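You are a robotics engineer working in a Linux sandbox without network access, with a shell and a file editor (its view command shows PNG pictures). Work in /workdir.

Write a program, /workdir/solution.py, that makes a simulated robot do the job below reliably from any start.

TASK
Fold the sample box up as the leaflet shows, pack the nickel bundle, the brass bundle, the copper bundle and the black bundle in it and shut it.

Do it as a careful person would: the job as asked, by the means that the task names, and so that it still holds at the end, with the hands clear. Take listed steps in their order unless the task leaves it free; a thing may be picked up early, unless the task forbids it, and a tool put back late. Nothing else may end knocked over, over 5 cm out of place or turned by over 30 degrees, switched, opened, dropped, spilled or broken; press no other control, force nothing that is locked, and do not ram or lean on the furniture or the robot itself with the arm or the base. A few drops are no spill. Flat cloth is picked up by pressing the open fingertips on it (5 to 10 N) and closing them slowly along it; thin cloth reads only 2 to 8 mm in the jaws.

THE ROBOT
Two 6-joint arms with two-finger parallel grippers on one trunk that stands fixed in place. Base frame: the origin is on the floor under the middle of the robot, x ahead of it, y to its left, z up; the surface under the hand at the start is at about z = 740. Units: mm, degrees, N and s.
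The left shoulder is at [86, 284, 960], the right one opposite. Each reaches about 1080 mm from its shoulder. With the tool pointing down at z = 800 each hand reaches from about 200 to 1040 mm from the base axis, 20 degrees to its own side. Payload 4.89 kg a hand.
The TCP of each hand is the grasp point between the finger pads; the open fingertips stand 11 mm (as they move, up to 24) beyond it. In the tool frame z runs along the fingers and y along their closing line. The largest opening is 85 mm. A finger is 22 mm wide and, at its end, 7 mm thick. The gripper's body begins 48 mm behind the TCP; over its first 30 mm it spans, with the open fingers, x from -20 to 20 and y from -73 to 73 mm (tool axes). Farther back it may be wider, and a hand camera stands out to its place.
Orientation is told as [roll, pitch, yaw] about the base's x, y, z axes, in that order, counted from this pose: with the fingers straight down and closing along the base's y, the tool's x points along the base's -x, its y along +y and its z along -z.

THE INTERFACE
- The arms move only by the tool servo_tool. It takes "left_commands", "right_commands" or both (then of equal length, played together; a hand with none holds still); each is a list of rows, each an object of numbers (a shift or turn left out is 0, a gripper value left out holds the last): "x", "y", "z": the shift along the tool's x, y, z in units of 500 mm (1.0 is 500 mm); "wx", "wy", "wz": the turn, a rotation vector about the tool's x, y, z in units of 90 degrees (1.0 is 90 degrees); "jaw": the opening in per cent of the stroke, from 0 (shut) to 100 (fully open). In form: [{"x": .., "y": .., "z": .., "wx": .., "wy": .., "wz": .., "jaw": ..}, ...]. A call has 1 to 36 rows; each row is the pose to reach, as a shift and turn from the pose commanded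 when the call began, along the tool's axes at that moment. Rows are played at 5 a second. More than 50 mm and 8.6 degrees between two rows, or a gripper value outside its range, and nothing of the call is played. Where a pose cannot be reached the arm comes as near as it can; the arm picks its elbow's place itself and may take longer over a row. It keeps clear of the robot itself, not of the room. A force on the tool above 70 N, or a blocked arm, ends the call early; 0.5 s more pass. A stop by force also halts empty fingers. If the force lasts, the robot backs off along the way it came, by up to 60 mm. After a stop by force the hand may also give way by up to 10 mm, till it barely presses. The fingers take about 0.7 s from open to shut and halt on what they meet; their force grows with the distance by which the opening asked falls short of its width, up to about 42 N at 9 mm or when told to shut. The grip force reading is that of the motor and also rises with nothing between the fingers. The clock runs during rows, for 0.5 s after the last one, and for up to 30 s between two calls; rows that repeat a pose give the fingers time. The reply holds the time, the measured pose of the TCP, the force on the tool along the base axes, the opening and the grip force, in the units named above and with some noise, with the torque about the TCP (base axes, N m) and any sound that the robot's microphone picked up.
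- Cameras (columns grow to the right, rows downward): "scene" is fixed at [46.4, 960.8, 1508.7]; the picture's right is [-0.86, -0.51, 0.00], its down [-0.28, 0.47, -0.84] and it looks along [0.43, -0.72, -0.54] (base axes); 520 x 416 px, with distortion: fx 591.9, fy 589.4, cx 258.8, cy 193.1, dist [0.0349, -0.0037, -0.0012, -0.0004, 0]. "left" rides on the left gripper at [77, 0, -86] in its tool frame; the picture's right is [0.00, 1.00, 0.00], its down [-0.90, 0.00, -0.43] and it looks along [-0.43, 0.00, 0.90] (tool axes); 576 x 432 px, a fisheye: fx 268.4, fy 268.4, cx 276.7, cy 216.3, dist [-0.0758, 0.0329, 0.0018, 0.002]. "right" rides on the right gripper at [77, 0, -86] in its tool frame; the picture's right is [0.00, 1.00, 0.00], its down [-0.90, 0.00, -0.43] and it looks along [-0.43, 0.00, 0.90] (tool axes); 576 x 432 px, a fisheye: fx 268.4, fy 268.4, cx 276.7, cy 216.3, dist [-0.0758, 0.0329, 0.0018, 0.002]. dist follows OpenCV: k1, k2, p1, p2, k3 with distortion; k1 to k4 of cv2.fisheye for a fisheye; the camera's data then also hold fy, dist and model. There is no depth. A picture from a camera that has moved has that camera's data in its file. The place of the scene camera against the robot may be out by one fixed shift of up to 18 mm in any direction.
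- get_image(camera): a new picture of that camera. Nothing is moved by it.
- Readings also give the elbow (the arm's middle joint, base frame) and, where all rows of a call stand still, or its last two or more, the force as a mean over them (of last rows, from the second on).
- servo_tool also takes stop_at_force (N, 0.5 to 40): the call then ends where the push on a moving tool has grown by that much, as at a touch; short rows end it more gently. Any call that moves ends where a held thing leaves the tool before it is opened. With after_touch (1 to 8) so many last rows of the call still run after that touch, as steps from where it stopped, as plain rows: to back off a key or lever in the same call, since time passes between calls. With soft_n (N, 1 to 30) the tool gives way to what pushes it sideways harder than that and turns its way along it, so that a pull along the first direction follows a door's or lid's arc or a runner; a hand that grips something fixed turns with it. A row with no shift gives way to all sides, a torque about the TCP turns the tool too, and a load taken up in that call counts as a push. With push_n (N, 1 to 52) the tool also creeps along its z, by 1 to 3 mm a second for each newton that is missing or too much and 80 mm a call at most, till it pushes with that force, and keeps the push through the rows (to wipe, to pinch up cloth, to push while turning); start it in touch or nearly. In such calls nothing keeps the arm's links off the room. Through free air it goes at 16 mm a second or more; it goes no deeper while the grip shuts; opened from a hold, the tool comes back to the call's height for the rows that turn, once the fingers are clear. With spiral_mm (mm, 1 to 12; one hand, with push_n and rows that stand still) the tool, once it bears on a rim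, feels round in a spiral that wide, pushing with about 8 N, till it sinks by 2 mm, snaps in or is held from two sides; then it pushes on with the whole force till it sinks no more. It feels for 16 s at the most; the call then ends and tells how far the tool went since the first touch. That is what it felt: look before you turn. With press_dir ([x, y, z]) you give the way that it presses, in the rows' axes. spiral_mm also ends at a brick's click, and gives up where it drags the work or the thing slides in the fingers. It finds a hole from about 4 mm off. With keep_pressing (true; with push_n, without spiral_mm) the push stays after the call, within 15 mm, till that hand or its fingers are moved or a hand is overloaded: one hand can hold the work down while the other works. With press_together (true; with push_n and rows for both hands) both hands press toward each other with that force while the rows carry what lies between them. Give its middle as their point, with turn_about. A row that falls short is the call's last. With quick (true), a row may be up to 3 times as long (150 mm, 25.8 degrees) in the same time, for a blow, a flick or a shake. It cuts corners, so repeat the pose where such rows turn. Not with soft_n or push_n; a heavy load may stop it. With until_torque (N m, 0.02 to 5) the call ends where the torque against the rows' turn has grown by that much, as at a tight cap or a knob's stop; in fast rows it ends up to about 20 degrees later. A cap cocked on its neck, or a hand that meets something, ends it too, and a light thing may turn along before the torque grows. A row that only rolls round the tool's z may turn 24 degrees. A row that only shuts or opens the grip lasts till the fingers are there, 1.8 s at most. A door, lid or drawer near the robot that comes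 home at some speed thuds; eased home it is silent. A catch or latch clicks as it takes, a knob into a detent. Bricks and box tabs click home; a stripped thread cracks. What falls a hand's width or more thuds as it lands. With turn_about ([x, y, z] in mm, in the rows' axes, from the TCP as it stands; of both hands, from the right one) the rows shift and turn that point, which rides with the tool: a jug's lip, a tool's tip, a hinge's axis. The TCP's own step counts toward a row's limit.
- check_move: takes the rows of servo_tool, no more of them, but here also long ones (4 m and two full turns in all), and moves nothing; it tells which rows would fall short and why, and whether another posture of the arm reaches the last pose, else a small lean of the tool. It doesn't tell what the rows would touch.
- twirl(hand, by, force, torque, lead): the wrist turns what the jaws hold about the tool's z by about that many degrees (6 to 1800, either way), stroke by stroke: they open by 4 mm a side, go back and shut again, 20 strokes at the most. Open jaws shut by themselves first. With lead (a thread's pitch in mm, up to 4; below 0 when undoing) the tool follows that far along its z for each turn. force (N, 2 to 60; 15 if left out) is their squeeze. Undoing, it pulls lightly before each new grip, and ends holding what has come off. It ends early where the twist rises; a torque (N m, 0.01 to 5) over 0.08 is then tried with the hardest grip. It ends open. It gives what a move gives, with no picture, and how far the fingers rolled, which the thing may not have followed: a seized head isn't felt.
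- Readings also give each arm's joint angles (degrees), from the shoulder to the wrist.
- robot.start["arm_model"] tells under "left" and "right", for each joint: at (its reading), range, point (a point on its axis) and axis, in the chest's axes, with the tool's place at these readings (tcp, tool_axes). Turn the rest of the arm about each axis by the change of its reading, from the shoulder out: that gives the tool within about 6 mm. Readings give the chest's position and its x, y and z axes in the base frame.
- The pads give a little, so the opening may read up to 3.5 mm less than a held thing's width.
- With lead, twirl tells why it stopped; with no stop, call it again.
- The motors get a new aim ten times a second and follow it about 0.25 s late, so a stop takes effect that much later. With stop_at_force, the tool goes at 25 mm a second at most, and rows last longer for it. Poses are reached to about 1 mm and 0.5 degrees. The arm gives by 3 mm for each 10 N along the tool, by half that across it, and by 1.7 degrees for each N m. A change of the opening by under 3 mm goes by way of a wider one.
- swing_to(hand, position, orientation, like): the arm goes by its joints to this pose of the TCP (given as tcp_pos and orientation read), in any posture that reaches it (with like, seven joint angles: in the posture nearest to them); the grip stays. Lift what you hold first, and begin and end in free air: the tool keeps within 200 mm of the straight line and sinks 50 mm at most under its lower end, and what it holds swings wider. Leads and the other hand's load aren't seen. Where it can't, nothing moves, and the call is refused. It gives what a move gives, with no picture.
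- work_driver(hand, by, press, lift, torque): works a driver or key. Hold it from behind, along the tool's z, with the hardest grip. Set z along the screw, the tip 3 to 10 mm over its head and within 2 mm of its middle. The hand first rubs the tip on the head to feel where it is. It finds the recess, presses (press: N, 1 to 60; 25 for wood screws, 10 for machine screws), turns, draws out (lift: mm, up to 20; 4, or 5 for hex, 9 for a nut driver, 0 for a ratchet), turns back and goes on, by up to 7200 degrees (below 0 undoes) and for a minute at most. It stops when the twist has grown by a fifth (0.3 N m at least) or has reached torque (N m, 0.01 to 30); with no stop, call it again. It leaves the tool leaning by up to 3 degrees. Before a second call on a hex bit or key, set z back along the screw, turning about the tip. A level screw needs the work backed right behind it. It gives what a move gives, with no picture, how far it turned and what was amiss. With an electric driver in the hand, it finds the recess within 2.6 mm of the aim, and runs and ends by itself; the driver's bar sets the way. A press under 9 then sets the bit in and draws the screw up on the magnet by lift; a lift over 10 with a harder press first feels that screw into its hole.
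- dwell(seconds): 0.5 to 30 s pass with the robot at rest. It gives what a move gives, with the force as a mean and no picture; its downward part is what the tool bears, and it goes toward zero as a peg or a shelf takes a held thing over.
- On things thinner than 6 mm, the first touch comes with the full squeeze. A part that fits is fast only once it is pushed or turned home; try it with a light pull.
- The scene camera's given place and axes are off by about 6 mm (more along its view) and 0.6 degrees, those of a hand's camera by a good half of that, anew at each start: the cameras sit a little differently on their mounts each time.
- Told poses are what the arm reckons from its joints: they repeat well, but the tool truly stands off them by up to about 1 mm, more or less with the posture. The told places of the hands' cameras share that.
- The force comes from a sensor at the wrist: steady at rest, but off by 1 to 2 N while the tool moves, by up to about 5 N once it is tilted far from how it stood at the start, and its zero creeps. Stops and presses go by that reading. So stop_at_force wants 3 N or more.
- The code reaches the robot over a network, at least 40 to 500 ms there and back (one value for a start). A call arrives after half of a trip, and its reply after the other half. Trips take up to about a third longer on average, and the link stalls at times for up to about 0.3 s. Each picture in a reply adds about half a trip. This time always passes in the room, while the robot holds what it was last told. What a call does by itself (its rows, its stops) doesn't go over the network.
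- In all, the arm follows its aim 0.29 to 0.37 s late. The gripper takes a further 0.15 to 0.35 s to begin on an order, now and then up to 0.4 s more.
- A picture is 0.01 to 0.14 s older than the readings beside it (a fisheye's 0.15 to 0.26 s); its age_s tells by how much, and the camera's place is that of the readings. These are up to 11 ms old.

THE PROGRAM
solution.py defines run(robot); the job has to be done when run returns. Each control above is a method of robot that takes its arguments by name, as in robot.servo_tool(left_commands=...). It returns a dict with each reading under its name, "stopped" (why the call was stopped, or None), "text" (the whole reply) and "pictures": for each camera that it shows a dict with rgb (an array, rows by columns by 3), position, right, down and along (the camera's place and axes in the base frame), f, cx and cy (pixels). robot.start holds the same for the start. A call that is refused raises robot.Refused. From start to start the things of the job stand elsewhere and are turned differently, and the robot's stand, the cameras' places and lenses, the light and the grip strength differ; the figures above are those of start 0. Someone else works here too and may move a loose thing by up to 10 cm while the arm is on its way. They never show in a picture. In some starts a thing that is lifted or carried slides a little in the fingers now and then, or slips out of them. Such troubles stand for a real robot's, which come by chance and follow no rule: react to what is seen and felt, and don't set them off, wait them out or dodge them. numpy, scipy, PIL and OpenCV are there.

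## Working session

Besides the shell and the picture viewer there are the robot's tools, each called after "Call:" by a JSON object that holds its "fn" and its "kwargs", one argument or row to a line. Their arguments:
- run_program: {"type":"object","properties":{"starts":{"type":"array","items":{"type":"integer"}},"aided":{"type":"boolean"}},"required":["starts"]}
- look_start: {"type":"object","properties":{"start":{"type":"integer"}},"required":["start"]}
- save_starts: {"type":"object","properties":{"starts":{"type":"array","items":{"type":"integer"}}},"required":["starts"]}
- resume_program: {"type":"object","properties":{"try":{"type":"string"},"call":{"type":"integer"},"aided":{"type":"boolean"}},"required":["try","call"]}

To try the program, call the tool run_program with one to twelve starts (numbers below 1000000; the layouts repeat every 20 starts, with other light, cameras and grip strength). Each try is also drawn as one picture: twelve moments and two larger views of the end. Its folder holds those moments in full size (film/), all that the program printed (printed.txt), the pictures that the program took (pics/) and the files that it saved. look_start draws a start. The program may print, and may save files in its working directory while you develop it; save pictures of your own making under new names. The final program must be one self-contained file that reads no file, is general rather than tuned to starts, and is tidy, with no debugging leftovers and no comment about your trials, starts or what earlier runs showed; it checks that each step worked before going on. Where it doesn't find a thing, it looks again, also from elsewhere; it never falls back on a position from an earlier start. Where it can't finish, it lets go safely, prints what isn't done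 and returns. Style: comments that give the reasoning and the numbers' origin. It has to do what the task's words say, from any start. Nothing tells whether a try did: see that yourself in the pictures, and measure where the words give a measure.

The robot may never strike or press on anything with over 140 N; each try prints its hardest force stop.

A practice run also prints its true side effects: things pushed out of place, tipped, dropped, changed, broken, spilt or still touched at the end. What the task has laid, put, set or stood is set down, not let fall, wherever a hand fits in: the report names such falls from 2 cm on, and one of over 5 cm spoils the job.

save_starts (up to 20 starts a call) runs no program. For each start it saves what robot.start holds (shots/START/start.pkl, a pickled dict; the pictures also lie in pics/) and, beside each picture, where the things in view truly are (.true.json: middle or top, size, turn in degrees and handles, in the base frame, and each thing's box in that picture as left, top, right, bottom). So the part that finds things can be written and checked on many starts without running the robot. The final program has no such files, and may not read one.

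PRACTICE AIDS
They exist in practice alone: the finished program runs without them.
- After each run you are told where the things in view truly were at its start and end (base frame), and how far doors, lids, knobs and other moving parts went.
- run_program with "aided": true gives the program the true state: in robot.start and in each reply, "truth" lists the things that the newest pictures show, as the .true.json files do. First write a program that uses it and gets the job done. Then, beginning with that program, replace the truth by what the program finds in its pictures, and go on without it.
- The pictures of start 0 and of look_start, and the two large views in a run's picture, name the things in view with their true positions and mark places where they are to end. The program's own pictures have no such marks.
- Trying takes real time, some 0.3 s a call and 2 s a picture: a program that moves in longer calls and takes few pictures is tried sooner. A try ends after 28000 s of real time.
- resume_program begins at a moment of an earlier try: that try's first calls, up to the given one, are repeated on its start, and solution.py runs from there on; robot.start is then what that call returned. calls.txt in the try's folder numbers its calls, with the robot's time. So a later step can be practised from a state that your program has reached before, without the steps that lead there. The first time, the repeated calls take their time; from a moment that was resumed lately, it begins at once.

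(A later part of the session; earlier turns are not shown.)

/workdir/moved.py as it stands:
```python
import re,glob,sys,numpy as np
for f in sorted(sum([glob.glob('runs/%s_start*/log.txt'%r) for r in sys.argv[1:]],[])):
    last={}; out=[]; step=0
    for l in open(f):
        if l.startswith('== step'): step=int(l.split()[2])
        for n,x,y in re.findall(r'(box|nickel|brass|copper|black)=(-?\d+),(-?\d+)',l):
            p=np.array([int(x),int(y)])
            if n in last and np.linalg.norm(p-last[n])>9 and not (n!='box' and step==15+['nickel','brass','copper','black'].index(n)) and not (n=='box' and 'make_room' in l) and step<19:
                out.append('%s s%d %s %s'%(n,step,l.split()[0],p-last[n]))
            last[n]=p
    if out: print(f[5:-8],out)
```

```bash
cd /workdir; ./S 049 | grep -v move | cut -c1-170; cat > LT <<'EOF'
#!/bin/bash
# LT RUN/START : the latch log in brief
W=170 ./P $1 9 200 | grep -E "latch_front_wall|heard|tabs_home|HITCH|inject" | sed 's/latch_front_wall//; s/press_tabs_home/p/; s/box=[^ ]*//; s/: the held.*//; s/: the force on.*//; s/^#[0-9]* [0-9]*s//'
EOF
chmod +x LT; ./LT 049/313
```

```text
--- runs/049_start300
9: !! HITCH the tabs did not click into their slots
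9: !! HITCH the tabs did not click into their slots
10: == end {'FRW': 89, 'WT': 79, 'IW': 100, 'BW': 0, 'LID': 0, 'FLAP': 0, 'NS': 89, 'NFE': 90, 'NBE': 89, 'NW': 0, 'FS': 89, 'FFE': 90, 'FBE': 88, 'FW': 0} [('ni', array(
--- runs/049_start301
9: !! HITCH the tabs did not click into their slots
9: !! HITCH the tabs did not click into their slots
10: == end {'FRW': 89, 'WT': 80, 'IW': 99, 'BW': 0, 'LID': 0, 'FLAP': 0, 'NS': 89, 'NFE': 90, 'NBE': 90, 'NW': 0, 'FS': 89, 'FFE': 90, 'FBE': 90, 'FW': 0} [('ni', array([
--- runs/049_start302
9: !! HITCH the tabs did not click into their slots
9: !! HITCH the tabs did not click into their slots
10: == end {'FRW': 89, 'WT': 88, 'IW': 91, 'BW': 0, 'LID': 0, 'FLAP': 0, 'NS': 89, 'NFE': 90, 'NBE': 89, 'NW': 0, 'FS': 89, 'FFE': 90, 'FBE': 86, 'FW': 0} [('ni', array([
--- runs/049_start304
9: !! HITCH the tabs did not click into their slots
9: !! HITCH the tabs did not click into their slots
10: == end {'FRW': 90, 'WT': 78, 'IW': 101, 'BW': 0, 'LID': 0, 'FLAP': 0, 'NS': 89, 'NFE': 90, 'NBE': 88, 'NW': 0, 'FS': 89, 'FFE': 90, 'FBE': 89, 'FW': 0} [('ni', array(
--- runs/049_start310
9: !! HITCH the tabs did not click into their slots
9: !! HITCH the tabs did not click into their slots
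10: == end {'FRW': 89, 'WT': 82, 'IW': 96, 'BW': 0, 'LID': 0, 'FLAP': 0, 'NS': 89, 'NFE': 90, 'NBE': 88, 'NW': 0, 'FS': 89, 'FFE': 90, 'FBE': 88, 'FW': 0} [('ni', array([
--- runs/049_start313
9: !! HITCH the tabs did not click into their slots
9: !! HITCH the tabs did not click into their slots
10: == end {'FRW': 89, 'WT': 79, 'IW': 100, 'BW': 0, 'LID': 0, 'FLAP': 0, 'NS': 89, 'NFE': 90, 'NBE': 89, 'NW': 0, 'FS': 89, 'FFE': 90, 'FBE': 89, 'FW': 0} [('ni', array(
 :1165  F(38.0,-92.0,79.3) F(-1,-0,0) j75.6 |  
 :1166  F(38.1,-69.3,59.8) F(-1,-1,1) j75.6 |  
 :1168  F(37.8,-62.4,53.3) F(-1,-3,-1) j25.6 | FRW=86 
 :1168  F(37.0,-61.1,45.7) F(-2,-2,2) j25.6 | FRW=85 
 :1168  F(37.6,-59.1,41.5) F(1,-1,8) j26.5 | FRW=88 WT=7 IW=95 NFE=89 FS=79 FFE=92 
 :1168  F(37.1,-58.4,36.8) F(-1,-1,7) j26.0 | FRW=90 WT=10 IW=108 NS=81 NFE=90 FS=81 FFE=90 
 :1168  F(37.0,-57.0,34.3) F(0,2,19) j26.5 | FRW=91 WT=15 IW=110 NS=82 NFE=91 FS=82 FFE=91 
 :1168  F(36.8,-57.2,29.4) F(-1,6,17) j22.4 | FRW=89 WT=23 IW=115 NS=84 NFE=90 FS=84 FFE=90 
 :1168  F(37.0,-59.7,25.5) F(-0,9,13) j18.3 | FRW=90 WT=35 IW=118 NS=85 FS=85 
 :1168  F(36.8,-62.7,21.3) F(-0,7,7) j12.0 | WT=48 IW=122 NS=87 FS=87 
 :1172  F(37.1,-64.0,20.1) F(-3,5,4) j9.2 | FRW=91 WT=57 
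  injected failure
 :1175  F(37.6,-62.6,53.5) F(-1,-2,-0) j25.6 | FRW=86 WT=25 IW=82 NS=80 NFE=89 FS=80 FFE=89 
 :1176  F(37.4,-69.6,59.4) F(-1,-0,0) j74.8 | FRW=52 IW=80 NS=79 NFE=87 FS=78 FFE=86 
 :1177  F(37.9,-90.9,53.8) F(-1,-0,1) j74.8 |  
!! HITCH the tabs did not click into their slots
 :1165  F(38.3,-90.5,79.7) F(-1,-1,1) j74.8 |  
 :1166  F(37.7,-68.2,59.5) F(-1,-1,1) j74.8 |  
 :1168  F(38.1,-61.7,53.3) F(-0,-3,-1) j26.0 | FRW=88 WT=22 IW=76 NFE=89 FS=80 FFE=100 
 :1168  F(37.4,-60.9,45.5) F(-2,-3,2) j25.6 | FRW=86 FS=78 FFE=89 
 :1168  F(38.0,-59.2,41.2) F(-0,-1,5) j26.0 | FRW=88 IW=81 NFE=90 FS=79 FFE=90 
 :1168  F(37.7,-58.8,40.3) F(2,-3,16) j26.5 | FRW=91 WT=19 IW=89 NS=80 NFE=93 FS=80 FFE=93 
 :1168  F(37.2,-56.9,36.6) F(2,-0,26) j27.6 | FRW=89 WT=24 IW=101 NS=82 NFE=90 FS=82 FFE=90 
 :1168  F(36.7,-59.4,31.1) F(1,1,22) j21.1 | WT=34 IW=106 NS=84 NFE=89 FS=84 FFE=89 
 :1168  F(36.7,-60.9,26.2) F(0,3,16) j18.1 | WT=42 IW=111 NS=85 NFE=90 FS=85 FFE=90 
 :1168  F(36.9,-63.8,20.7) F(-1,1,5) j10.8 | FRW=90 WT=54 IW=121 NS=87 FS=87 
 :1172  F(37.2,-64.6,19.7) F(-3,1,3) j9.2 | FRW=91 WT=58 
  injected failure
 :1175  F(38.1,-62.2,53.5) F(-2,-1,-1) j25.6 | FRW=88 WT=28 IW=83 NS=80 NFE=89 FS=80 FFE=89 
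 :1176  F(38.0,-69.0,60.1) F(-2,-0,1) j75.6 | FRW=52 WT=27 IW=79 NS=79 NFE=86 FS=78 FFE=86 
 :1177  F(38.2,-90.6,54.3) F(-1,-0,1) j75.6 |  
!! HITCH the tabs did not click into their slots
 :1165  F(38.3,-91.2,80.0) F(-2,-1,0) j75.6 |  
 :1166  F(38.2,-69.5,60.0) F(-1,-1,0) j75.6 |  
 :1168  F(38.0,-63.7,53.2) F(-2,-3,-0) j25.6 | FRW=86 WT=25 IW=74 FS=79 FFE=102 
 :1168  F(38.4,-61.3,45.5) F(-1,-3,1) j25.6 | FS=78 FFE=88 
 :1168  F(37.3,-60.0,41.4) F(0,-1,6) j25.6 | FRW=88 WT=23 IW=80 NFE=89 FS=79 FFE=91 
 :1168  F(37.3,-59.6,39.7) F(2,-2,15) j26.0 | FRW=91 WT=20 IW=90 NS=80 NFE=93 FS=81 FFE=93 
 :1168  F(36.7,-56.6,36.4) F(2,5,25) j28.0 | FRW=90 WT=25 IW=99 NS=82 NFE=91 FS=82 FFE=91 
 :1168  F(36.7,-59.6,33.6) F(3,6,30) j21.1 | FRW=89 WT=31 IW=104 NS=83 NFE=89 FS=83 FFE=89 
 :1168  F(36.3,-60.9,27.5) F(-1,7,19) j18.1 | WT=42 IW=110 NS=85 FS=85 
 :1168  F(37.2,-64.0,20.1) F(0,1,-2) j10.8 | FRW=90 WT=54 IW=120 NS=87 NFE=90 FS=87 FFE=90 STOP row 1 (left hand)
 :1168  F(37.2,-63.3,17.6) F(-2,8,-0) j12.7 | FRW=91 WT=46 IW=124  
 :1172  F(37.1,-65.2,17.1) F(-3,4,-0) j9.2 | WT=56 IW=123 NS=88 FS=88 
 p:1200  R(-45.2,-63.8,103.5) F(0,-0,-0) |  
 p:1201  R(-45.0,-63.8,60.6) F(0,0,-0) |  
 p:1202  R(-45.4,-63.9,52.1) F(0,-1,-0) | WT=59 STOP row 6 (right hand)
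 p:1205  R(-45.7,-65.1,51.1) F(5,6,34) | WT=60 IW=119  
 p:1208  F(37.1,-66.4,16.2) F(1,-2,10) j9.7 | FRW=90 WT=68 IW=112 BW=-1 
 p:1208  F(36.9,-66.6,16.1) F(-2,-2,-0) j9.9 | WT=81 IW=100 NS=89 FS=89  heard: click, click
 p:1215  R(-45.2,-63.6,52.1) F(0,1,-1) | BW=0 
 p:1216  R(-45.4,35.6,121.9) F(0,-0,-1) |  
 :1179  F(36.9,-65.2,16.3) F(0,-0,-0) j25.2 | FRW=89 WT=79  
 :1180  F(37.2,-65.4,104.0) F(-0,0,-1) j25.2 |  
```

```bash
cd /workdir && ./S 049 && python moved.py 049; wc -l src/*.py; cat mk
```

```text
--- runs/049_start300
2:   move [ 0.  0. 16.]
9: !! HITCH the tabs did not click into their slots
9:   move [0. 0. 0.]
9: !! HITCH the tabs did not click into their slots
9:   move [0. 0. 0.]
10: == end {'FRW': 89, 'WT': 79, 'IW': 100, 'BW': 0, 'LID': 0, 'FLAP': 0, 'NS': 89, 'NFE': 90, 'NBE': 89, 'NW': 0, 'FS': 89, 'FFE': 90, 'FBE': 88, 'FW': 0} [('ni', array([-159.3,  226.6,    9. ])), ('br', array([-60.7, 339.5,   9. ])), ('co', array([-265.6,   16.8,    9. ])), ('bl', array([-195.6,  -29.7,    9. ]))]
--- runs/049_start301
2:   move [ 0.  0. 16.]
9: !! HITCH the tabs did not click into their slots
9:   move [0. 0. 0.]
9: !! HITCH the tabs did not click into their slots
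9:   move [0. 0. 0.]
10: == end {'FRW': 89, 'WT': 80, 'IW': 99, 'BW': 0, 'LID': 0, 'FLAP': 0, 'NS': 89, 'NFE': 90, 'NBE': 90, 'NW': 0, 'FS': 89, 'FFE': 90, 'FBE': 90, 'FW': 0} [('ni', array([-192.4,  284. ,    9. ])), ('br', array([-185.9,  193.8,    9. ])), ('co', array([-193.1,  -51.8,    9. ])), ('bl', array([-181.6, -160.7,    9. ]))]
--- runs/049_start302
2:   move [-24.  14.   8.]
9: !! HITCH the tabs did not click into their slots
9:   move [0. 0. 0.]
9: !! HITCH the tabs did not click into their slots
9:   move [0. 0. 0.]
10: == end {'FRW': 89, 'WT': 88, 'IW': 91, 'BW': 0, 'LID': 0, 'FLAP': 0, 'NS': 89, 'NFE': 90, 'NBE': 89, 'NW': 0, 'FS': 89, 'FFE': 90, 'FBE': 86, 'FW': 0} [('ni', array([-126.5, -200.8,    9. ])), ('br', array([-172.3,  -82.3,    9. ])), ('co', array([-170.1,   91.9,    9. ])), ('bl', array([-124.3,  188. ,    9. ]))]
--- runs/049_start304
2:   move [  0. -28. -32.]
9: !! HITCH the tabs did not click into their slots
9:   move [0. 0. 0.]
9: !! HITCH the tabs did not click into their slots
9:   move [0. 0. 0.]
10: == end {'FRW': 90, 'WT': 78, 'IW': 101, 'BW': 0, 'LID': 0, 'FLAP': 0, 'NS': 89, 'NFE': 90, 'NBE': 88, 'NW': 0, 'FS': 89, 'FFE': 90, 'FBE': 89, 'FW': 0} [('ni', array([-120.7, -185.4,    9. ])), ('br', array([-157.2,  -76.2,    9. ])), ('co', array([-252.2,  100.3,    9. ])), ('bl', array([-283.1,   48. ,    9. ]))]
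--- runs/049_start310
2:   move [-12.  14.   4.]
9: !! HITCH the tabs did not click into their slots
9:   move [0. 0. 0.]
9: !! HITCH the tabs did not click into their slots
9:   move [0. 0. 0.]
10: == end {'FRW': 89, 'WT': 82, 'IW': 96, 'BW': 0, 'LID': 0, 'FLAP': 0, 'NS': 89, 'NFE': 90, 'NBE': 88, 'NW': 0, 'FS': 89, 'FFE': 90, 'FBE': 88, 'FW': 0} [('ni', array([-230.2,  185.5,    9. ])), ('br', array([-188. ,   63.5,    9. ])), ('co', array([-147.8,  239.7,    9. ])), ('bl', array([-186.1,  344.9,    9. ]))]
--- runs/049_start313
2:   move [0. 0. 0.]
9: !! HITCH the tabs did not click into their slots
9:   move [0. 0. 0.]
9: !! HITCH the tabs did not click into their slots
9:   move [-24.  84.   0.]
10: == end {'FRW': 89, 'WT': 79, 'IW': 100, 'BW': 0, 'LID': 0, 'FLAP': 0, 'NS': 89, 'NFE': 90, 'NBE': 89, 'NW': 0, 'FS': 89, 'FFE': 90, 'FBE': 89, 'FW': 0} [('ni', array([-132.4, -293.9,    9. ])), ('br', array([-241.1,  -78.8,    9. ])), ('co', array([-260.4,   28.7,    9. ])), ('bl', array([-266.9,  169.2,    9. ]))]
  121 src/a_model.py
  348 src/b_vision.py
  200 src/c_rig.py
   49 src/d_plan.py
  732 src/e_job.py
    6 src/x_abort.py
    7 src/x_badguide.py
    9 src/x_reach.py
    6 src/x_relatch.py
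   99 src/z_dev.py
 1577 total
#!/bin/bash
# mk [final] | mk [-r RUN/START STEP] [-u UNTIL] [extra.py]
cd /workdir/src; R=None; U=99
if [ "$1" = final ]; then cat [a-e]_*.py > ../solution.py; exit; fi
if [ "$1" = -r ]; then d=/workdir/runs/${2%/*}_start${2#*/}; R="('$d/state.pkl',$3)"; echo $d; python -c "import pickle;print('call',pickle.load(open('$d/state.pkl','rb'))[$3][0])"; shift 3; fi
if [ "$1" = -u ]; then U=$2; shift 2; fi
(cat [a-e]_*.py; echo "RESUME=$R; UNTIL=$U"; cat z_dev.py "$@") > ../solution.py; python -m pyflakes ../solution.py 2>/dev/null; python -m py_compile ../solution.py
```

```bash
cd /workdir && cat src/a_model.py
```

```text
"""Fold the sample box, pack the four bundles in it and shut it.

Lengths are in mm, angles in degrees, forces in N. Most places are given in the box's own frame:
its origin is on the table under the middle of the base, Y runs toward the lid, X across toward the
robot, Z up. The "front" hand is the one at the front wall's end, the "rear" hand the one at the lid's.
"""
import contextlib
import copy
import re

import cv2
import numpy as np
from scipy.optimize import least_squares, linear_sum_assignment
from scipy.spatial.transform import Rotation

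UP = np.array([0.0, 0.0, 1.0])
TABLE = 740.0                       # height of the work surface
SIDE = {"left": 1, "right": -1}     # the sign of y on each arm's side


class Hitch(Exception):
    """Something is not as this try at a step expects: look again and begin the step anew."""


def unit(v):
    v = np.asarray(v, float)
    return v / np.linalg.norm(v, axis=-1, keepdims=True)


def spoke(angle):
    return np.array([np.cos(np.radians(angle)), np.sin(np.radians(angle))])


def turn(axis, angle):
    return cv2.Rodrigues(unit(axis) * np.radians(angle))[0]


def wrap(angle):
    return (angle + 180) % 360 - 180


# ---------------------------------------------------------------------------------------------------
# The box: fourteen stiff panels joined by creases, measured on pictures of the flat blank
# ---------------------------------------------------------------------------------------------------
CARD = 3.0  # thickness; the creases turn about lines half-way up


def both_halves(half):
    return half + [(-x, y) for x, y in half[::-1]]


# name: (the panel that it hangs on, a point of the crease, the way out from the crease, outline)
PANELS = {
    "base": (None, (0, 0), (0, 1), both_halves([(76.5, -69), (76.5, 69)])),
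    "front wall": ("base", (0, -69), (0, -1), both_halves([(77.5, -69), (77.5, -112)])),
    "wall top": ("front wall", (0, -112), (0, -1), both_halves([(73, -112), (73, -119)])),
    "inner wall": ("wall top", (0, -119), (0, -1),
                   both_halves([(73.5, -119), (71, -160), (58, -160), (58, -163), (26, -163), (26, -160)])),
    "back wall": ("base", (0, 69), (0, 1), both_halves([(77, 69), (77, 112)])),
    "lid": ("back wall", (0, 112), (0, 1), both_halves([(72, 112), (72, 240)])),
    "flap": ("lid", (0, 240), (0, 1), both_halves([(67.5, 240), (55.5, 276)])),
}
FLANKS = {"near": 1, "far": -1}
for flank, sign in FLANKS.items():
    for part, parent, (hinge_x, hinge_y), (out_x, out_y), outline in (
            ("side", "base", (76.5, 0), (1, 0), [(76.5, -66), (120, -66), (120, 66), (76.5, 66)]),
            ("front ear", flank + " side", (0, -66), (0, -1),
             [(79.5, -66), (79.5, -121), (107.5, -121), (118, -100), (118, -66)]),
            ("back ear", flank + " side", (0, 66), (0, 1),
             [(79.5, 66), (79.5, 117), (108, 117), (118, 97), (118, 66)]),
            ("wing", "lid", (72, 0), (1, 0), [(72, 120), (93.5, 129.5), (107.5, 160), (107.5, 222), (72, 234)])):
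        PANELS[f"{flank} {part}"] = (parent, (sign * hinge_x, hinge_y), (sign * out_x, out_y),
                                     [(sign * x, y) for x, y in outline])


class Box:
    """Where the box lies (x, y and the heading of its Y) and how far each crease is bent."""

    def __init__(self, place):
        self.place = np.array(place, float)
        self.handed = -1 if spoke(self.place[2])[1] > 0 else 1  # mirrors X so that it points at the robot
        self.bend = dict.fromkeys(PANELS, 0.0)

    def changed(self, place=None, bend=()):
        other = copy.copy(self)
        other.place = np.array(self.place if place is None else place, float)
        other.bend = {**self.bend, **dict(bend)}
        return other

    def axes(self):
        c, s = spoke(self.place[2])
        return np.array([[self.handed * s, -self.handed * c, 0], [c, s, 0], UP])

    def vector(self, v):
        return np.asarray(v, float) @ self.axes()

    def point(self, p):
        return self.vector(p) + [self.place[0], self.place[1], TABLE]

    def local(self, p):
        return (np.asarray(p, float) - self.point((0, 0, 0))) @ self.axes().T

    def holds(self, spots):
        """Whether these (x, y) lie within the tray."""
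        return np.all(abs((spots - self.place[:2]) @ self.axes()[:2, :2].T) < (68, 57), axis=-1)

    def moves(self):
        """For each panel, the rotation and the shift that take it from the flat blank to where it is."""
        moves = {None: (np.eye(3), np.zeros(3))}
        for name, (parent, hinge, out, _) in PANELS.items():
            own, hinge = turn((out[1], -out[0], 0), self.bend[name]), np.array([*hinge, CARD / 2])
            rotation, shift = moves[parent]
            moves[name] = rotation @ own, rotation @ (hinge - own @ hinge) + shift
        return [moves[name] for name in PANELS]

    def faces(self):
        """The corners of both faces of each panel, in the base frame."""
        return [self.point(np.c_[outline, np.full(len(outline), z)] @ rotation.T + shift)
                for (*_, outline), (rotation, shift) in zip(PANELS.values(), self.moves()) for z in (0, CARD)]
```

```bash
cd /workdir && cat src/b_vision.py
```

```text
# ---------------------------------------------------------------------------------------------------
# Seeing
# ---------------------------------------------------------------------------------------------------
LENS = np.array([77.0, 0.0, -86.0])  # a hand camera's place in the tool frame
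SHUT = 23.5                          # how far the shut fingertips stand beyond the TCP


def gripper_covers(p, opening):
    """Whether points (tool frame) lie within the gripper's outline, with 5 mm to spare.

    From the fingertips back it widens by 0.65 mm a side for each mm, up to the body's 73 mm.
    """
    behind = SHUT + 5 - p[..., 2]
    return (behind > 0) & (abs(p[..., 1]) < np.minimum(opening / 2 + 12 + 0.65 * behind, 80))


# Corners of a hull round a whole hand, from the fingertips by the body and the camera to the wrist (tool frame).
HAND_HULL = np.array([(x, y * sign, z) for xs, y, z in (((-14, 14), 12, 27), ((-22, 22), 75, -45), ((-40, 105), 40, -85),
                                                        ((-55, 55), 55, -290)) for x in xs for sign in (-1, 1)])


class View:
    """One picture of a hand camera, with the camera's place put right by its calibration."""

    def __init__(self, picture, hand, poses, opening, correction):
        self.picture, self.hand, self.tool, self.opening = picture, hand, poses[hand][1], opening
        self.other_hand = next(at + HAND_HULL @ axes.T for name, (at, axes, _) in poses.items() if name != hand)
        self.mount(correction)

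    def mount(self, correction):
        """The correction is a shift (mm) and a turn (degrees) in the camera's own axes."""
        told = np.array([self.picture[k] for k in ("right", "down", "along")], float)
        self.eye = np.asarray(self.picture["position"], float) + correction[:3] @ told
        self.axes = Rotation.from_rotvec(np.radians(correction[3:])).as_matrix() @ told

    def flatten(self, grid, height=0.0):
        """The picture laid on a level plane, and where it shows the scene, not a hand or the lens's rim."""
        rays = grid.points(height) - self.eye
        x, y, z = np.moveaxis(rays @ self.axes.T, -1, 0)
        r = np.hypot(x, y) + 1e-9
        angle = np.arctan2(r, z)
        scale = angle * (1 + sum(k * angle ** (2 * i + 2) for i, k in enumerate(self.picture["dist"]))) / r
        u = (self.picture["cx"] + self.picture["f"] * x * scale).astype(np.float32)
        v = (self.picture["cy"] + self.picture["fy"] * y * scale).astype(np.float32)
        rgb = np.asarray(self.picture["rgb"], np.float32)
        seen = (angle < 1.04) & (u > 1) & (u < rgb.shape[1] - 2) & (v > 1) & (v < rgb.shape[0] - 2)
        own = rays @ self.tool
        for face in (20, -11):  # the planes of the gripper's face toward the camera and of the fingers' far one
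            steps = (face - LENS[0]) / np.minimum(own[..., :1], -1e-6)
            seen &= ~gripper_covers(LENS + own * steps, self.opening)
        seen &= grid.draw([cv2.convexHull(np.float32(self.cast(self.other_hand, height)))[:, 0]]) == 0
        return cv2.remap(rgb, u, v, cv2.INTER_LINEAR), seen

    def cast(self, points, height=0.0):
        """Where the lines of sight through these points meet a level plane."""
        rays = points - self.eye
        return (self.eye + rays * (TABLE + height - self.eye[2]) / np.minimum(rays[..., 2:], -1))[..., :2]


class Grid:
    """A square raster on the table, centred on a point."""

    def __init__(self, middle, half, cell):
        self.cell, self.size = cell, 2 * int(half / cell) + 1
        self.corner = np.asarray(middle[:2], float) - cell * (self.size // 2)

    def points(self, height):
        x, y = np.meshgrid(*(start + self.cell * np.arange(self.size) for start in self.corner))
        return np.stack([x, y, np.full(x.shape, TABLE + height)], -1)

    def read(self, image, xy):
        at = ((xy - self.corner) / self.cell).astype(np.float32).reshape(len(xy), -1, 2)
        values = cv2.remap(np.asarray(image, np.float32), at[..., 0], at[..., 1], cv2.INTER_LINEAR)
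        return values.reshape(xy.shape[:-1] + image.shape[2:])

    def draw(self, polygons):
        mask = np.zeros((self.size, self.size), np.uint8)
        for polygon in polygons:
            cv2.fillPoly(mask, [np.round((polygon - self.corner) / self.cell * 8).astype(np.int32)], 1, shift=3)
        return mask.astype(np.float32)


def warmth(rgb):
    """log(red / blue): about 0.5 higher on the tan card than on the grey table, in light and in shade."""
    return np.log((rgb[..., 0] + 6) / (rgb[..., 2] + 6))


def silhouette(view, box, grid):
    return grid.draw(map(view.cast, box.faces()))


def search_box(view, box, within, headings):
    """The coarse place of the box: where its silhouette is most warm inside and cool just outside."""
    cell, half = 4.0, 340
    scene, small = Grid(box.place, half + within, cell), Grid(box.place, half, cell)
    rgb, seen = view.flatten(scene)
    warm = warmth(rgb)
    # Clipping keeps things that are far warmer than card (brass, a yellow cloth) from counting for more.
    cool = np.percentile(warm[seen], 25)
    warm = np.where(seen, np.clip(warm - cool, 0.1, 0.45), 0.27).astype(np.float32) - 0.27
    best = (-np.inf, None)
    for heading in headings:
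        mask = silhouette(view, box.changed([*box.place[:2], heading]), small)
        rim = mask - cv2.GaussianBlur(mask, (0, 0), 12 / cell)
        scores = cv2.matchTemplate(warm, rim, cv2.TM_CCORR) / abs(rim).sum()
        _, score, _, at = cv2.minMaxLoc(scores)
        if score > best[0]:
            best = score, [*(box.place[:2] + cell * (np.array(at) - len(scores) // 2)), heading]
    return best[1]


def rim_samples():
    """Points 5 mm apart on the flat blank's rims, as (panel's number, point, way along the rim, way out)."""
    for number, (*_, outline) in enumerate(PANELS.values()):
        corners = np.c_[outline, np.full(len(outline), CARD / 2)]
        for a, b in zip(corners, np.roll(corners, -1, 0)):
            along, out = unit(b - a), np.cross(unit(b - a), UP)
            for distance in np.arange(4, np.linalg.norm(b - a) - 3.9, 5):
                yield number, a + along * distance, along, out * np.sign(out @ (a - corners.mean(0)))


class Edges:
    """The card's outline in one view, found by looking across the model's silhouette."""

    SAMPLES = [np.array(column) for column in zip(*rim_samples())]

    def __init__(self, view, box, span):
        self.view, self.samples = view, self.SAMPLES
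        grid = Grid(box.point((0, 55, 0)), 300, 1.0)
        rgb, seen = view.flatten(grid)
        # Of the two edges of a 3 mm rim, the one that bounds the card depends on where the eye is.
        points, along, outward, normal = self.placed(box)
        face = -np.sign(np.sum((view.eye - points) * normal, 1) * np.sum((view.eye - points) * outward, 1))
        self.samples = [self.samples[0], self.samples[1] + np.outer(face, UP) * CARD / 2, *self.samples[2:]]
        points = self.placed(box)[0]
        spot = view.cast(points)
        normal = unit(view.cast(points + along) - spot) @ [[0, 1], [-1, 0]]
        normal *= np.sign(np.sum(normal * (view.cast(points + outward) - spot), 1))[:, None]
        steps = np.arange(-span - 4, span + 4.1, 0.5)
        line = spot[:, None] + normal[:, None] * steps[:, None]
        mask = grid.read(silhouette(view, box, grid), line)
        usable = ((mask[:, steps > 2.4].max(1) < 0.5) & (mask[:, (steps < -2) & (steps > -6)].min(1) > 0.5)
                  & (grid.read(seen, line).min(1) > 0.9))
        # Red minus blue mixes linearly in a blurred edge, so its steepest fall is the edge's place.
        profile = grid.read(rgb, line)
        fall = -np.gradient(cv2.GaussianBlur(profile[..., 0] - profile[..., 2], (9, 1), 1.5), axis=1)
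        peak, rows = fall[:, 8:-8].argmax(1) + 8, np.arange(len(points))
        before, at, after = (fall[rows, peak + k] for k in (-1, 0, 1))
        offset = steps[peak] + 0.5 * np.clip((after - before) / (2 * (2 * at - before - after) + 1e-9), -1, 1)
        found = usable & (warmth(profile[rows, peak - 7]) - warmth(profile[rows, peak + 7]) > 0.2)
        hits = np.c_[spot + normal * offset[:, None], np.full(len(spot), TABLE)]
        self.expected = usable.sum()
        self.samples = [column[found] for column in self.samples]
        self.rays = unit(hits[found] - view.eye) @ view.axes.T  # camera frame, so a calibration can move them

    def placed(self, box):
        """The samples on this box, in the base frame: points, ways along and out, and their panels' normals."""
        numbers, *vectors = self.samples
        rotation, shift = (np.array(part)[numbers] for part in zip(*box.moves()))
        points, along, out = (np.einsum("nij,nj->ni", rotation, v) for v in vectors)
        return box.point(points + shift), box.vector(along), box.vector(out), box.vector(rotation[:, :, 2])

    def misses(self, box):
        """By how many mm each line of sight passes its edge of the model."""
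        points, along, *_ = self.placed(box)
        return np.sum((points - self.view.eye) * unit(np.cross(along, self.rays @ self.view.axes)), 1)


def fit_box(views, box, correction=None):
    """Refine the box's place on its edges; given their camera's `correction`, refine that in place too.

    Flat panels are exactly flat, bent ones only known to some degrees, so their bends give way in the fit.
    Returns the box and the share of the expected edge points that lie within 1.5 mm of the model.
    """
    bent = [name for name in PANELS if box.bend[name]]
    start = np.r_[box.place, [box.bend[name] for name in bent]]

    def model(values):
        for view in views if correction is not None else ():
            view.mount(values[-6:])
        return box.changed(values[:3], zip(bent, values[3:]))

    def misses(values):
        trial = model(values)
        return np.concatenate([e.misses(trial) for e in edges])

    def costs(values):
        # Far misses are other edges and count for little. Weak pulls keep the box near how it was, and the
        # camera near its told mount (4 mm, 0.4 degrees).
        pulls = (values - np.r_[start, np.zeros(6)]) * ([0.05] * 3 + [0.5] * len(bent) + [0.15] * 3 + [1.5] * 3)
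        miss = misses(values)
        return np.r_[np.sign(miss) * tolerance * np.sqrt(np.log1p((miss / tolerance) ** 2)), pulls]

    values = np.r_[start, np.zeros(6) if correction is None else correction]
    for span, tolerance in ((12, 2.0), (6, 1.0), (3, 0.6)):
        edges = [Edges(view, model(values), span) for view in views]
        values = least_squares(costs, values, max_nfev=15).x
    share = np.sum(abs(misses(values)) < 1.5) / max(40, sum(e.expected for e in edges))
    if correction is not None:
        correction[:] = values[-6:]
    return box.changed(values[:3]), share


def follow_box(view, guesses):
    """The best fit from several guesses at the box. If none fits well, it is searched for up to 130 mm round them."""
    def searched(guess):
        for within, spread, step in ((130, 44, 4), (20, 6, 2)):
            guess = guess.changed(search_box(view, guess, within, guess.place[2] + np.arange(-spread, spread + 1, step)))
        return guess

    fits = [fit_box([view], guess) for guess in guesses]
    if max(share for _, share in fits) < 0.7:
        fits += [fit_box([view], searched(guess)) for guess in guesses]
    return max(fits, key=lambda fit: fit[1])


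def measure_bend(view, box, name, angles):
    """The bend of one crease at which the model's silhouette covers most card and least table."""
    grid = Grid(box.point((0, 55, 0)), 330, 1.5)
    rgb, seen = view.flatten(grid)
    warm = warmth(rgb)
    round_about = cv2.dilate(silhouette(view, box, grid), np.ones((41, 41))) > silhouette(view, box, grid)
    vote = np.clip((warm - np.percentile(warm[seen & round_about], 35) - 0.25) / 0.12, -1, 1) * seen
    scores = np.array([np.sum(vote * silhouette(view, box.changed(bend={name: a}), grid)) for a in angles])
    # Where the panel hides in front of other card, a run of angles scores alike: take its middle.
    return float(np.median(np.asarray(angles)[scores >= scores.max() - 8]))


BUNDLES = ("nickel", "brass", "copper", "black")
BUNDLE = np.array([86.0, 17.0, 18.0])  # length, width, height; a white band 34 mm long goes round the middle


def gap_to_bundle(spots, place):
    """How far these points of the table lie outside a bundle; negative inside it."""
    beyond = abs((spots - place[:2]) @ np.column_stack([spoke(place[2]), spoke(place[2] + 90)])) - BUNDLE[:2] / 2
    return np.linalg.norm(np.maximum(beyond, 0), axis=-1) + np.minimum(beyond.max(-1), 0)


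def bundle_zones(grid, tone, poses):
    """Mean tones of 5 x 3 zones laid on each (x, y, heading): the band, the ends and the table round them."""
    spread = np.array([(a, b) for a in (-1, -0.4, 0.4, 1) for b in (-1, 0, 1)])
    zones = np.array([[a, b] + spread * [length, 6.5 if b == 0 else 4]
                      for a, length in ((-51, 4), (-33, 8), (0, 15), (33, 8), (51, 4)) for b in (-17, 0, 17)])
    along, across = spoke(poses[:, 2]).T[:, None, None], spoke(poses[:, 2] + 90).T[:, None, None]
    points = poses[:, None, None, :2] + along * zones[..., :1] + across * zones[..., 1:]
    return grid.read(tone, points).mean(2).reshape(-1, 5, 3, 3)


def bundle_contrast(zones):
    """Is greatest at the pose where the zones' borders lie on the bundle's."""
    white, ends = zones.min(-1), zones[:, 1:4:2, 1]
    band = 2 * white[:, 2, 1] - white[:, 2, ::2].mean(1) - white[:, 1:4:2, 1].mean(1)
    flanks = abs(zones[:, 1:4:2, ::2] - ends[:, :, None]).max(-1).reshape(-1, 4)
    return 0.4 * band + np.sort(flanks, axis=1)[:, :3].mean(1) + 0.3 * abs(zones[:, ::4, 1] - ends).max(-1).mean(1)


def bundle_likeness(zones):
    """How much one pose's zones look like each of the four bundles, from 0 to 1.

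    The limits lie a little under the least that pictures of the bundles show: a band is 0.4 or more lighter
    (in log units) than the table and 0.3 than what is beside it, and 0.7 lighter than any end but nickel's.
    """
    around = np.vstack([zones[:, 0], zones[:, 2], zones[::4, 1]])
    unlike = np.sort(abs(around - around[:, None]).max(-1), axis=1)
    commonest = unlike[:, :6].sum(1).argmin()
    tones = zones - around[commonest]  # against the table
    band, beside, ends = tones[2, 1].min(), tones[2, ::2].min(1), tones[1:4:2, 1]
    over_ends = np.clip((band - ends.min(1).max() - 0.4) / 0.4, 0, 1)
    # A light strip, such as the leaflet's border, passes for nickel unless one asks that it ends. The other
    # metals are so striking that one side of their band may lie against something white.
    apart = band - np.array([max(*beside, *tones[::4, 1].min(1))] + 3 * [min(beside.max(), beside.min() + 0.35)])
    evidence = np.clip([(band - 0.15) / 0.25, (1.1 - abs(ends[0] - ends[1]).max()) / 0.6], 0, 1).prod()
    evidence *= np.clip((apart - 0.15) / 0.25, 0, 1) * [1, over_ends, over_ends, over_ends]
    # Plain table has to lie round it: in 10 of the 12 zones for nickel, which can be as grey as that, else in 7.
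    evidence *= np.clip([(0.3 - unlike[commonest, :count].mean()) / 0.17 for count in (10, 7, 7, 7)], 0, 1)
    # The metals by their ends' tone: red over green, green over blue, lightness.
    red, green, blue = ends.mean(0)
    looks = np.array([red - green, green - blue, np.clip(green, -0.35, 0.15)])
    misfit = (looks - [[0.03, 0.08, 0.15], [0.2, 0.85, 0.1], [0.52, 0.45, 0], [0, 0, -0.35]]) * [2.5, 1.3, 2]
    return evidence * np.exp(-np.sum(misfit ** 2, axis=1))


def bundle_tones(view, grid, floor):
    """Log tones on the plane at half a bundle's height, where its picture is centred on it from wherever it is seen."""
    rgb, seen = view.flatten(grid, floor + BUNDLE[2] / 2)
    return np.log(cv2.GaussianBlur(rgb, (0, 0), 1) + 12), cv2.erode(np.uint8(seen), np.ones((15, 15))) > 0


def fit_bundle(grid, tone, spot):
    """The (x, y, heading) that a bundle with its band near this spot would have, and its zones."""
    nearby = np.stack(np.meshgrid(np.arange(-8, 9, 2), np.arange(-8, 9, 2), np.arange(0, 180, 5)), -1).reshape(-1, 3)
    poses = nearby + [*spot, 0]
    pose = poses[bundle_contrast(bundle_zones(grid, tone, poses)).argmax()]
    # A glint on a metal end can outshine the band, so the true middle may lie further along.
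    poses = pose + np.outer(np.arange(-36, 37, 3), [*spoke(pose[2]), 0])
    poses = nearby + poses[bundle_contrast(bundle_zones(grid, tone, poses)).argmax()] * [1, 1, 0]
    zones = bundle_zones(grid, tone, poses)
    contrast = bundle_contrast(zones)
    best = contrast.argmax()
    poses[:, 2] = poses[best, 2] + wrap(2 * (poses[:, 2] - poses[best, 2])) / 2
    return np.average(poses, axis=0, weights=np.maximum(contrast - contrast[best] + 0.06, 0)), zones[best]


def white_bands(view, middle, radius):
    """A bundle fitted to each light patch of a band's size near a point."""
    grid = Grid(middle, radius + 70, 1.5)
    tone, seen = bundle_tones(view, grid, 0)
    points, white = grid.points(0)[..., :2], tone.min(-1)
    blobs = cv2.GaussianBlur(white, (0, 0), 5) - cv2.GaussianBlur(white, (0, 0), 14)
    peaks = seen & (blobs > 0.04) & (blobs == cv2.dilate(blobs, np.ones((13, 13))))
    return [fit_bundle(grid, tone, spot) for spot in points[peaks & (np.linalg.norm(points - middle[:2], axis=-1) < radius)]]


def find_bundles(views, middle, radius):
    """The bundles on the table near a point, as {name: (x, y, heading)}. The view from most nearly above counts most."""
    found = [(place, bundle_likeness(zones) * unit(view.eye - [*place[:2], TABLE])[2])
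             for view in views for place, zones in white_bands(view, middle, radius)]
    places, gains = [], []
    for place, gain in sorted(found, key=lambda f: -f[1].max()):
        if all(np.linalg.norm(place[:2] - other[:2]) > 14 for other in places):
            places.append(place)
            gains.append(gain)
    gains = np.reshape(gains, (-1, len(BUNDLES)))
    return {BUNDLES[b]: places[p] for p, b in zip(*linear_sum_assignment(-gains)) if gains[p, b] > 0.3}


def bundles_in_tray(view, box):
    """The (x, y, heading) of the bundles in the tray.

    In light and in the walls' shade, a band is less warm than the card, and over twice as light in blue as what is
    beside it. Bands may touch, so a bundle is fitted to every cool spot, and the clearest fits that lie apart are kept.
    """
    grid = Grid(box.place, 160, 1.5)
    tone, seen = bundle_tones(view, grid, CARD)
    points, cool = grid.points(0)[..., :2], cv2.GaussianBlur(tone[..., 2] - tone[..., 0], (0, 0), 3)
    inside, fits, places = box.holds(points), [], []
    left, floor = seen & inside & (cool > np.median(cool[inside]) + 0.17), np.median(tone[inside], 0)
    while left.any():
        spot = points[left][cool[left].argmax()]
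        fits.append(fit_bundle(grid, tone, spot))
        left &= np.linalg.norm(points - spot, axis=-1) > 12
    for place, zones in sorted(fits, key=lambda fit: -bundle_contrast(fit[1][None])[0]):
        if all(gap_to_bundle(place[:2], other) > 3 for other in places):
            place, zones = fit_bundle(grid, tone, place[:2])
            if box.holds(place[:2]) and zones[2, 1, 2] - np.percentile(zones[:, ::2, 2], 30) > 0.72:
                places.append(place)
                tone[gap_to_bundle(points, place) < 3] = floor  # or its bright ends would turn a dull neighbour's fit
    return places
```

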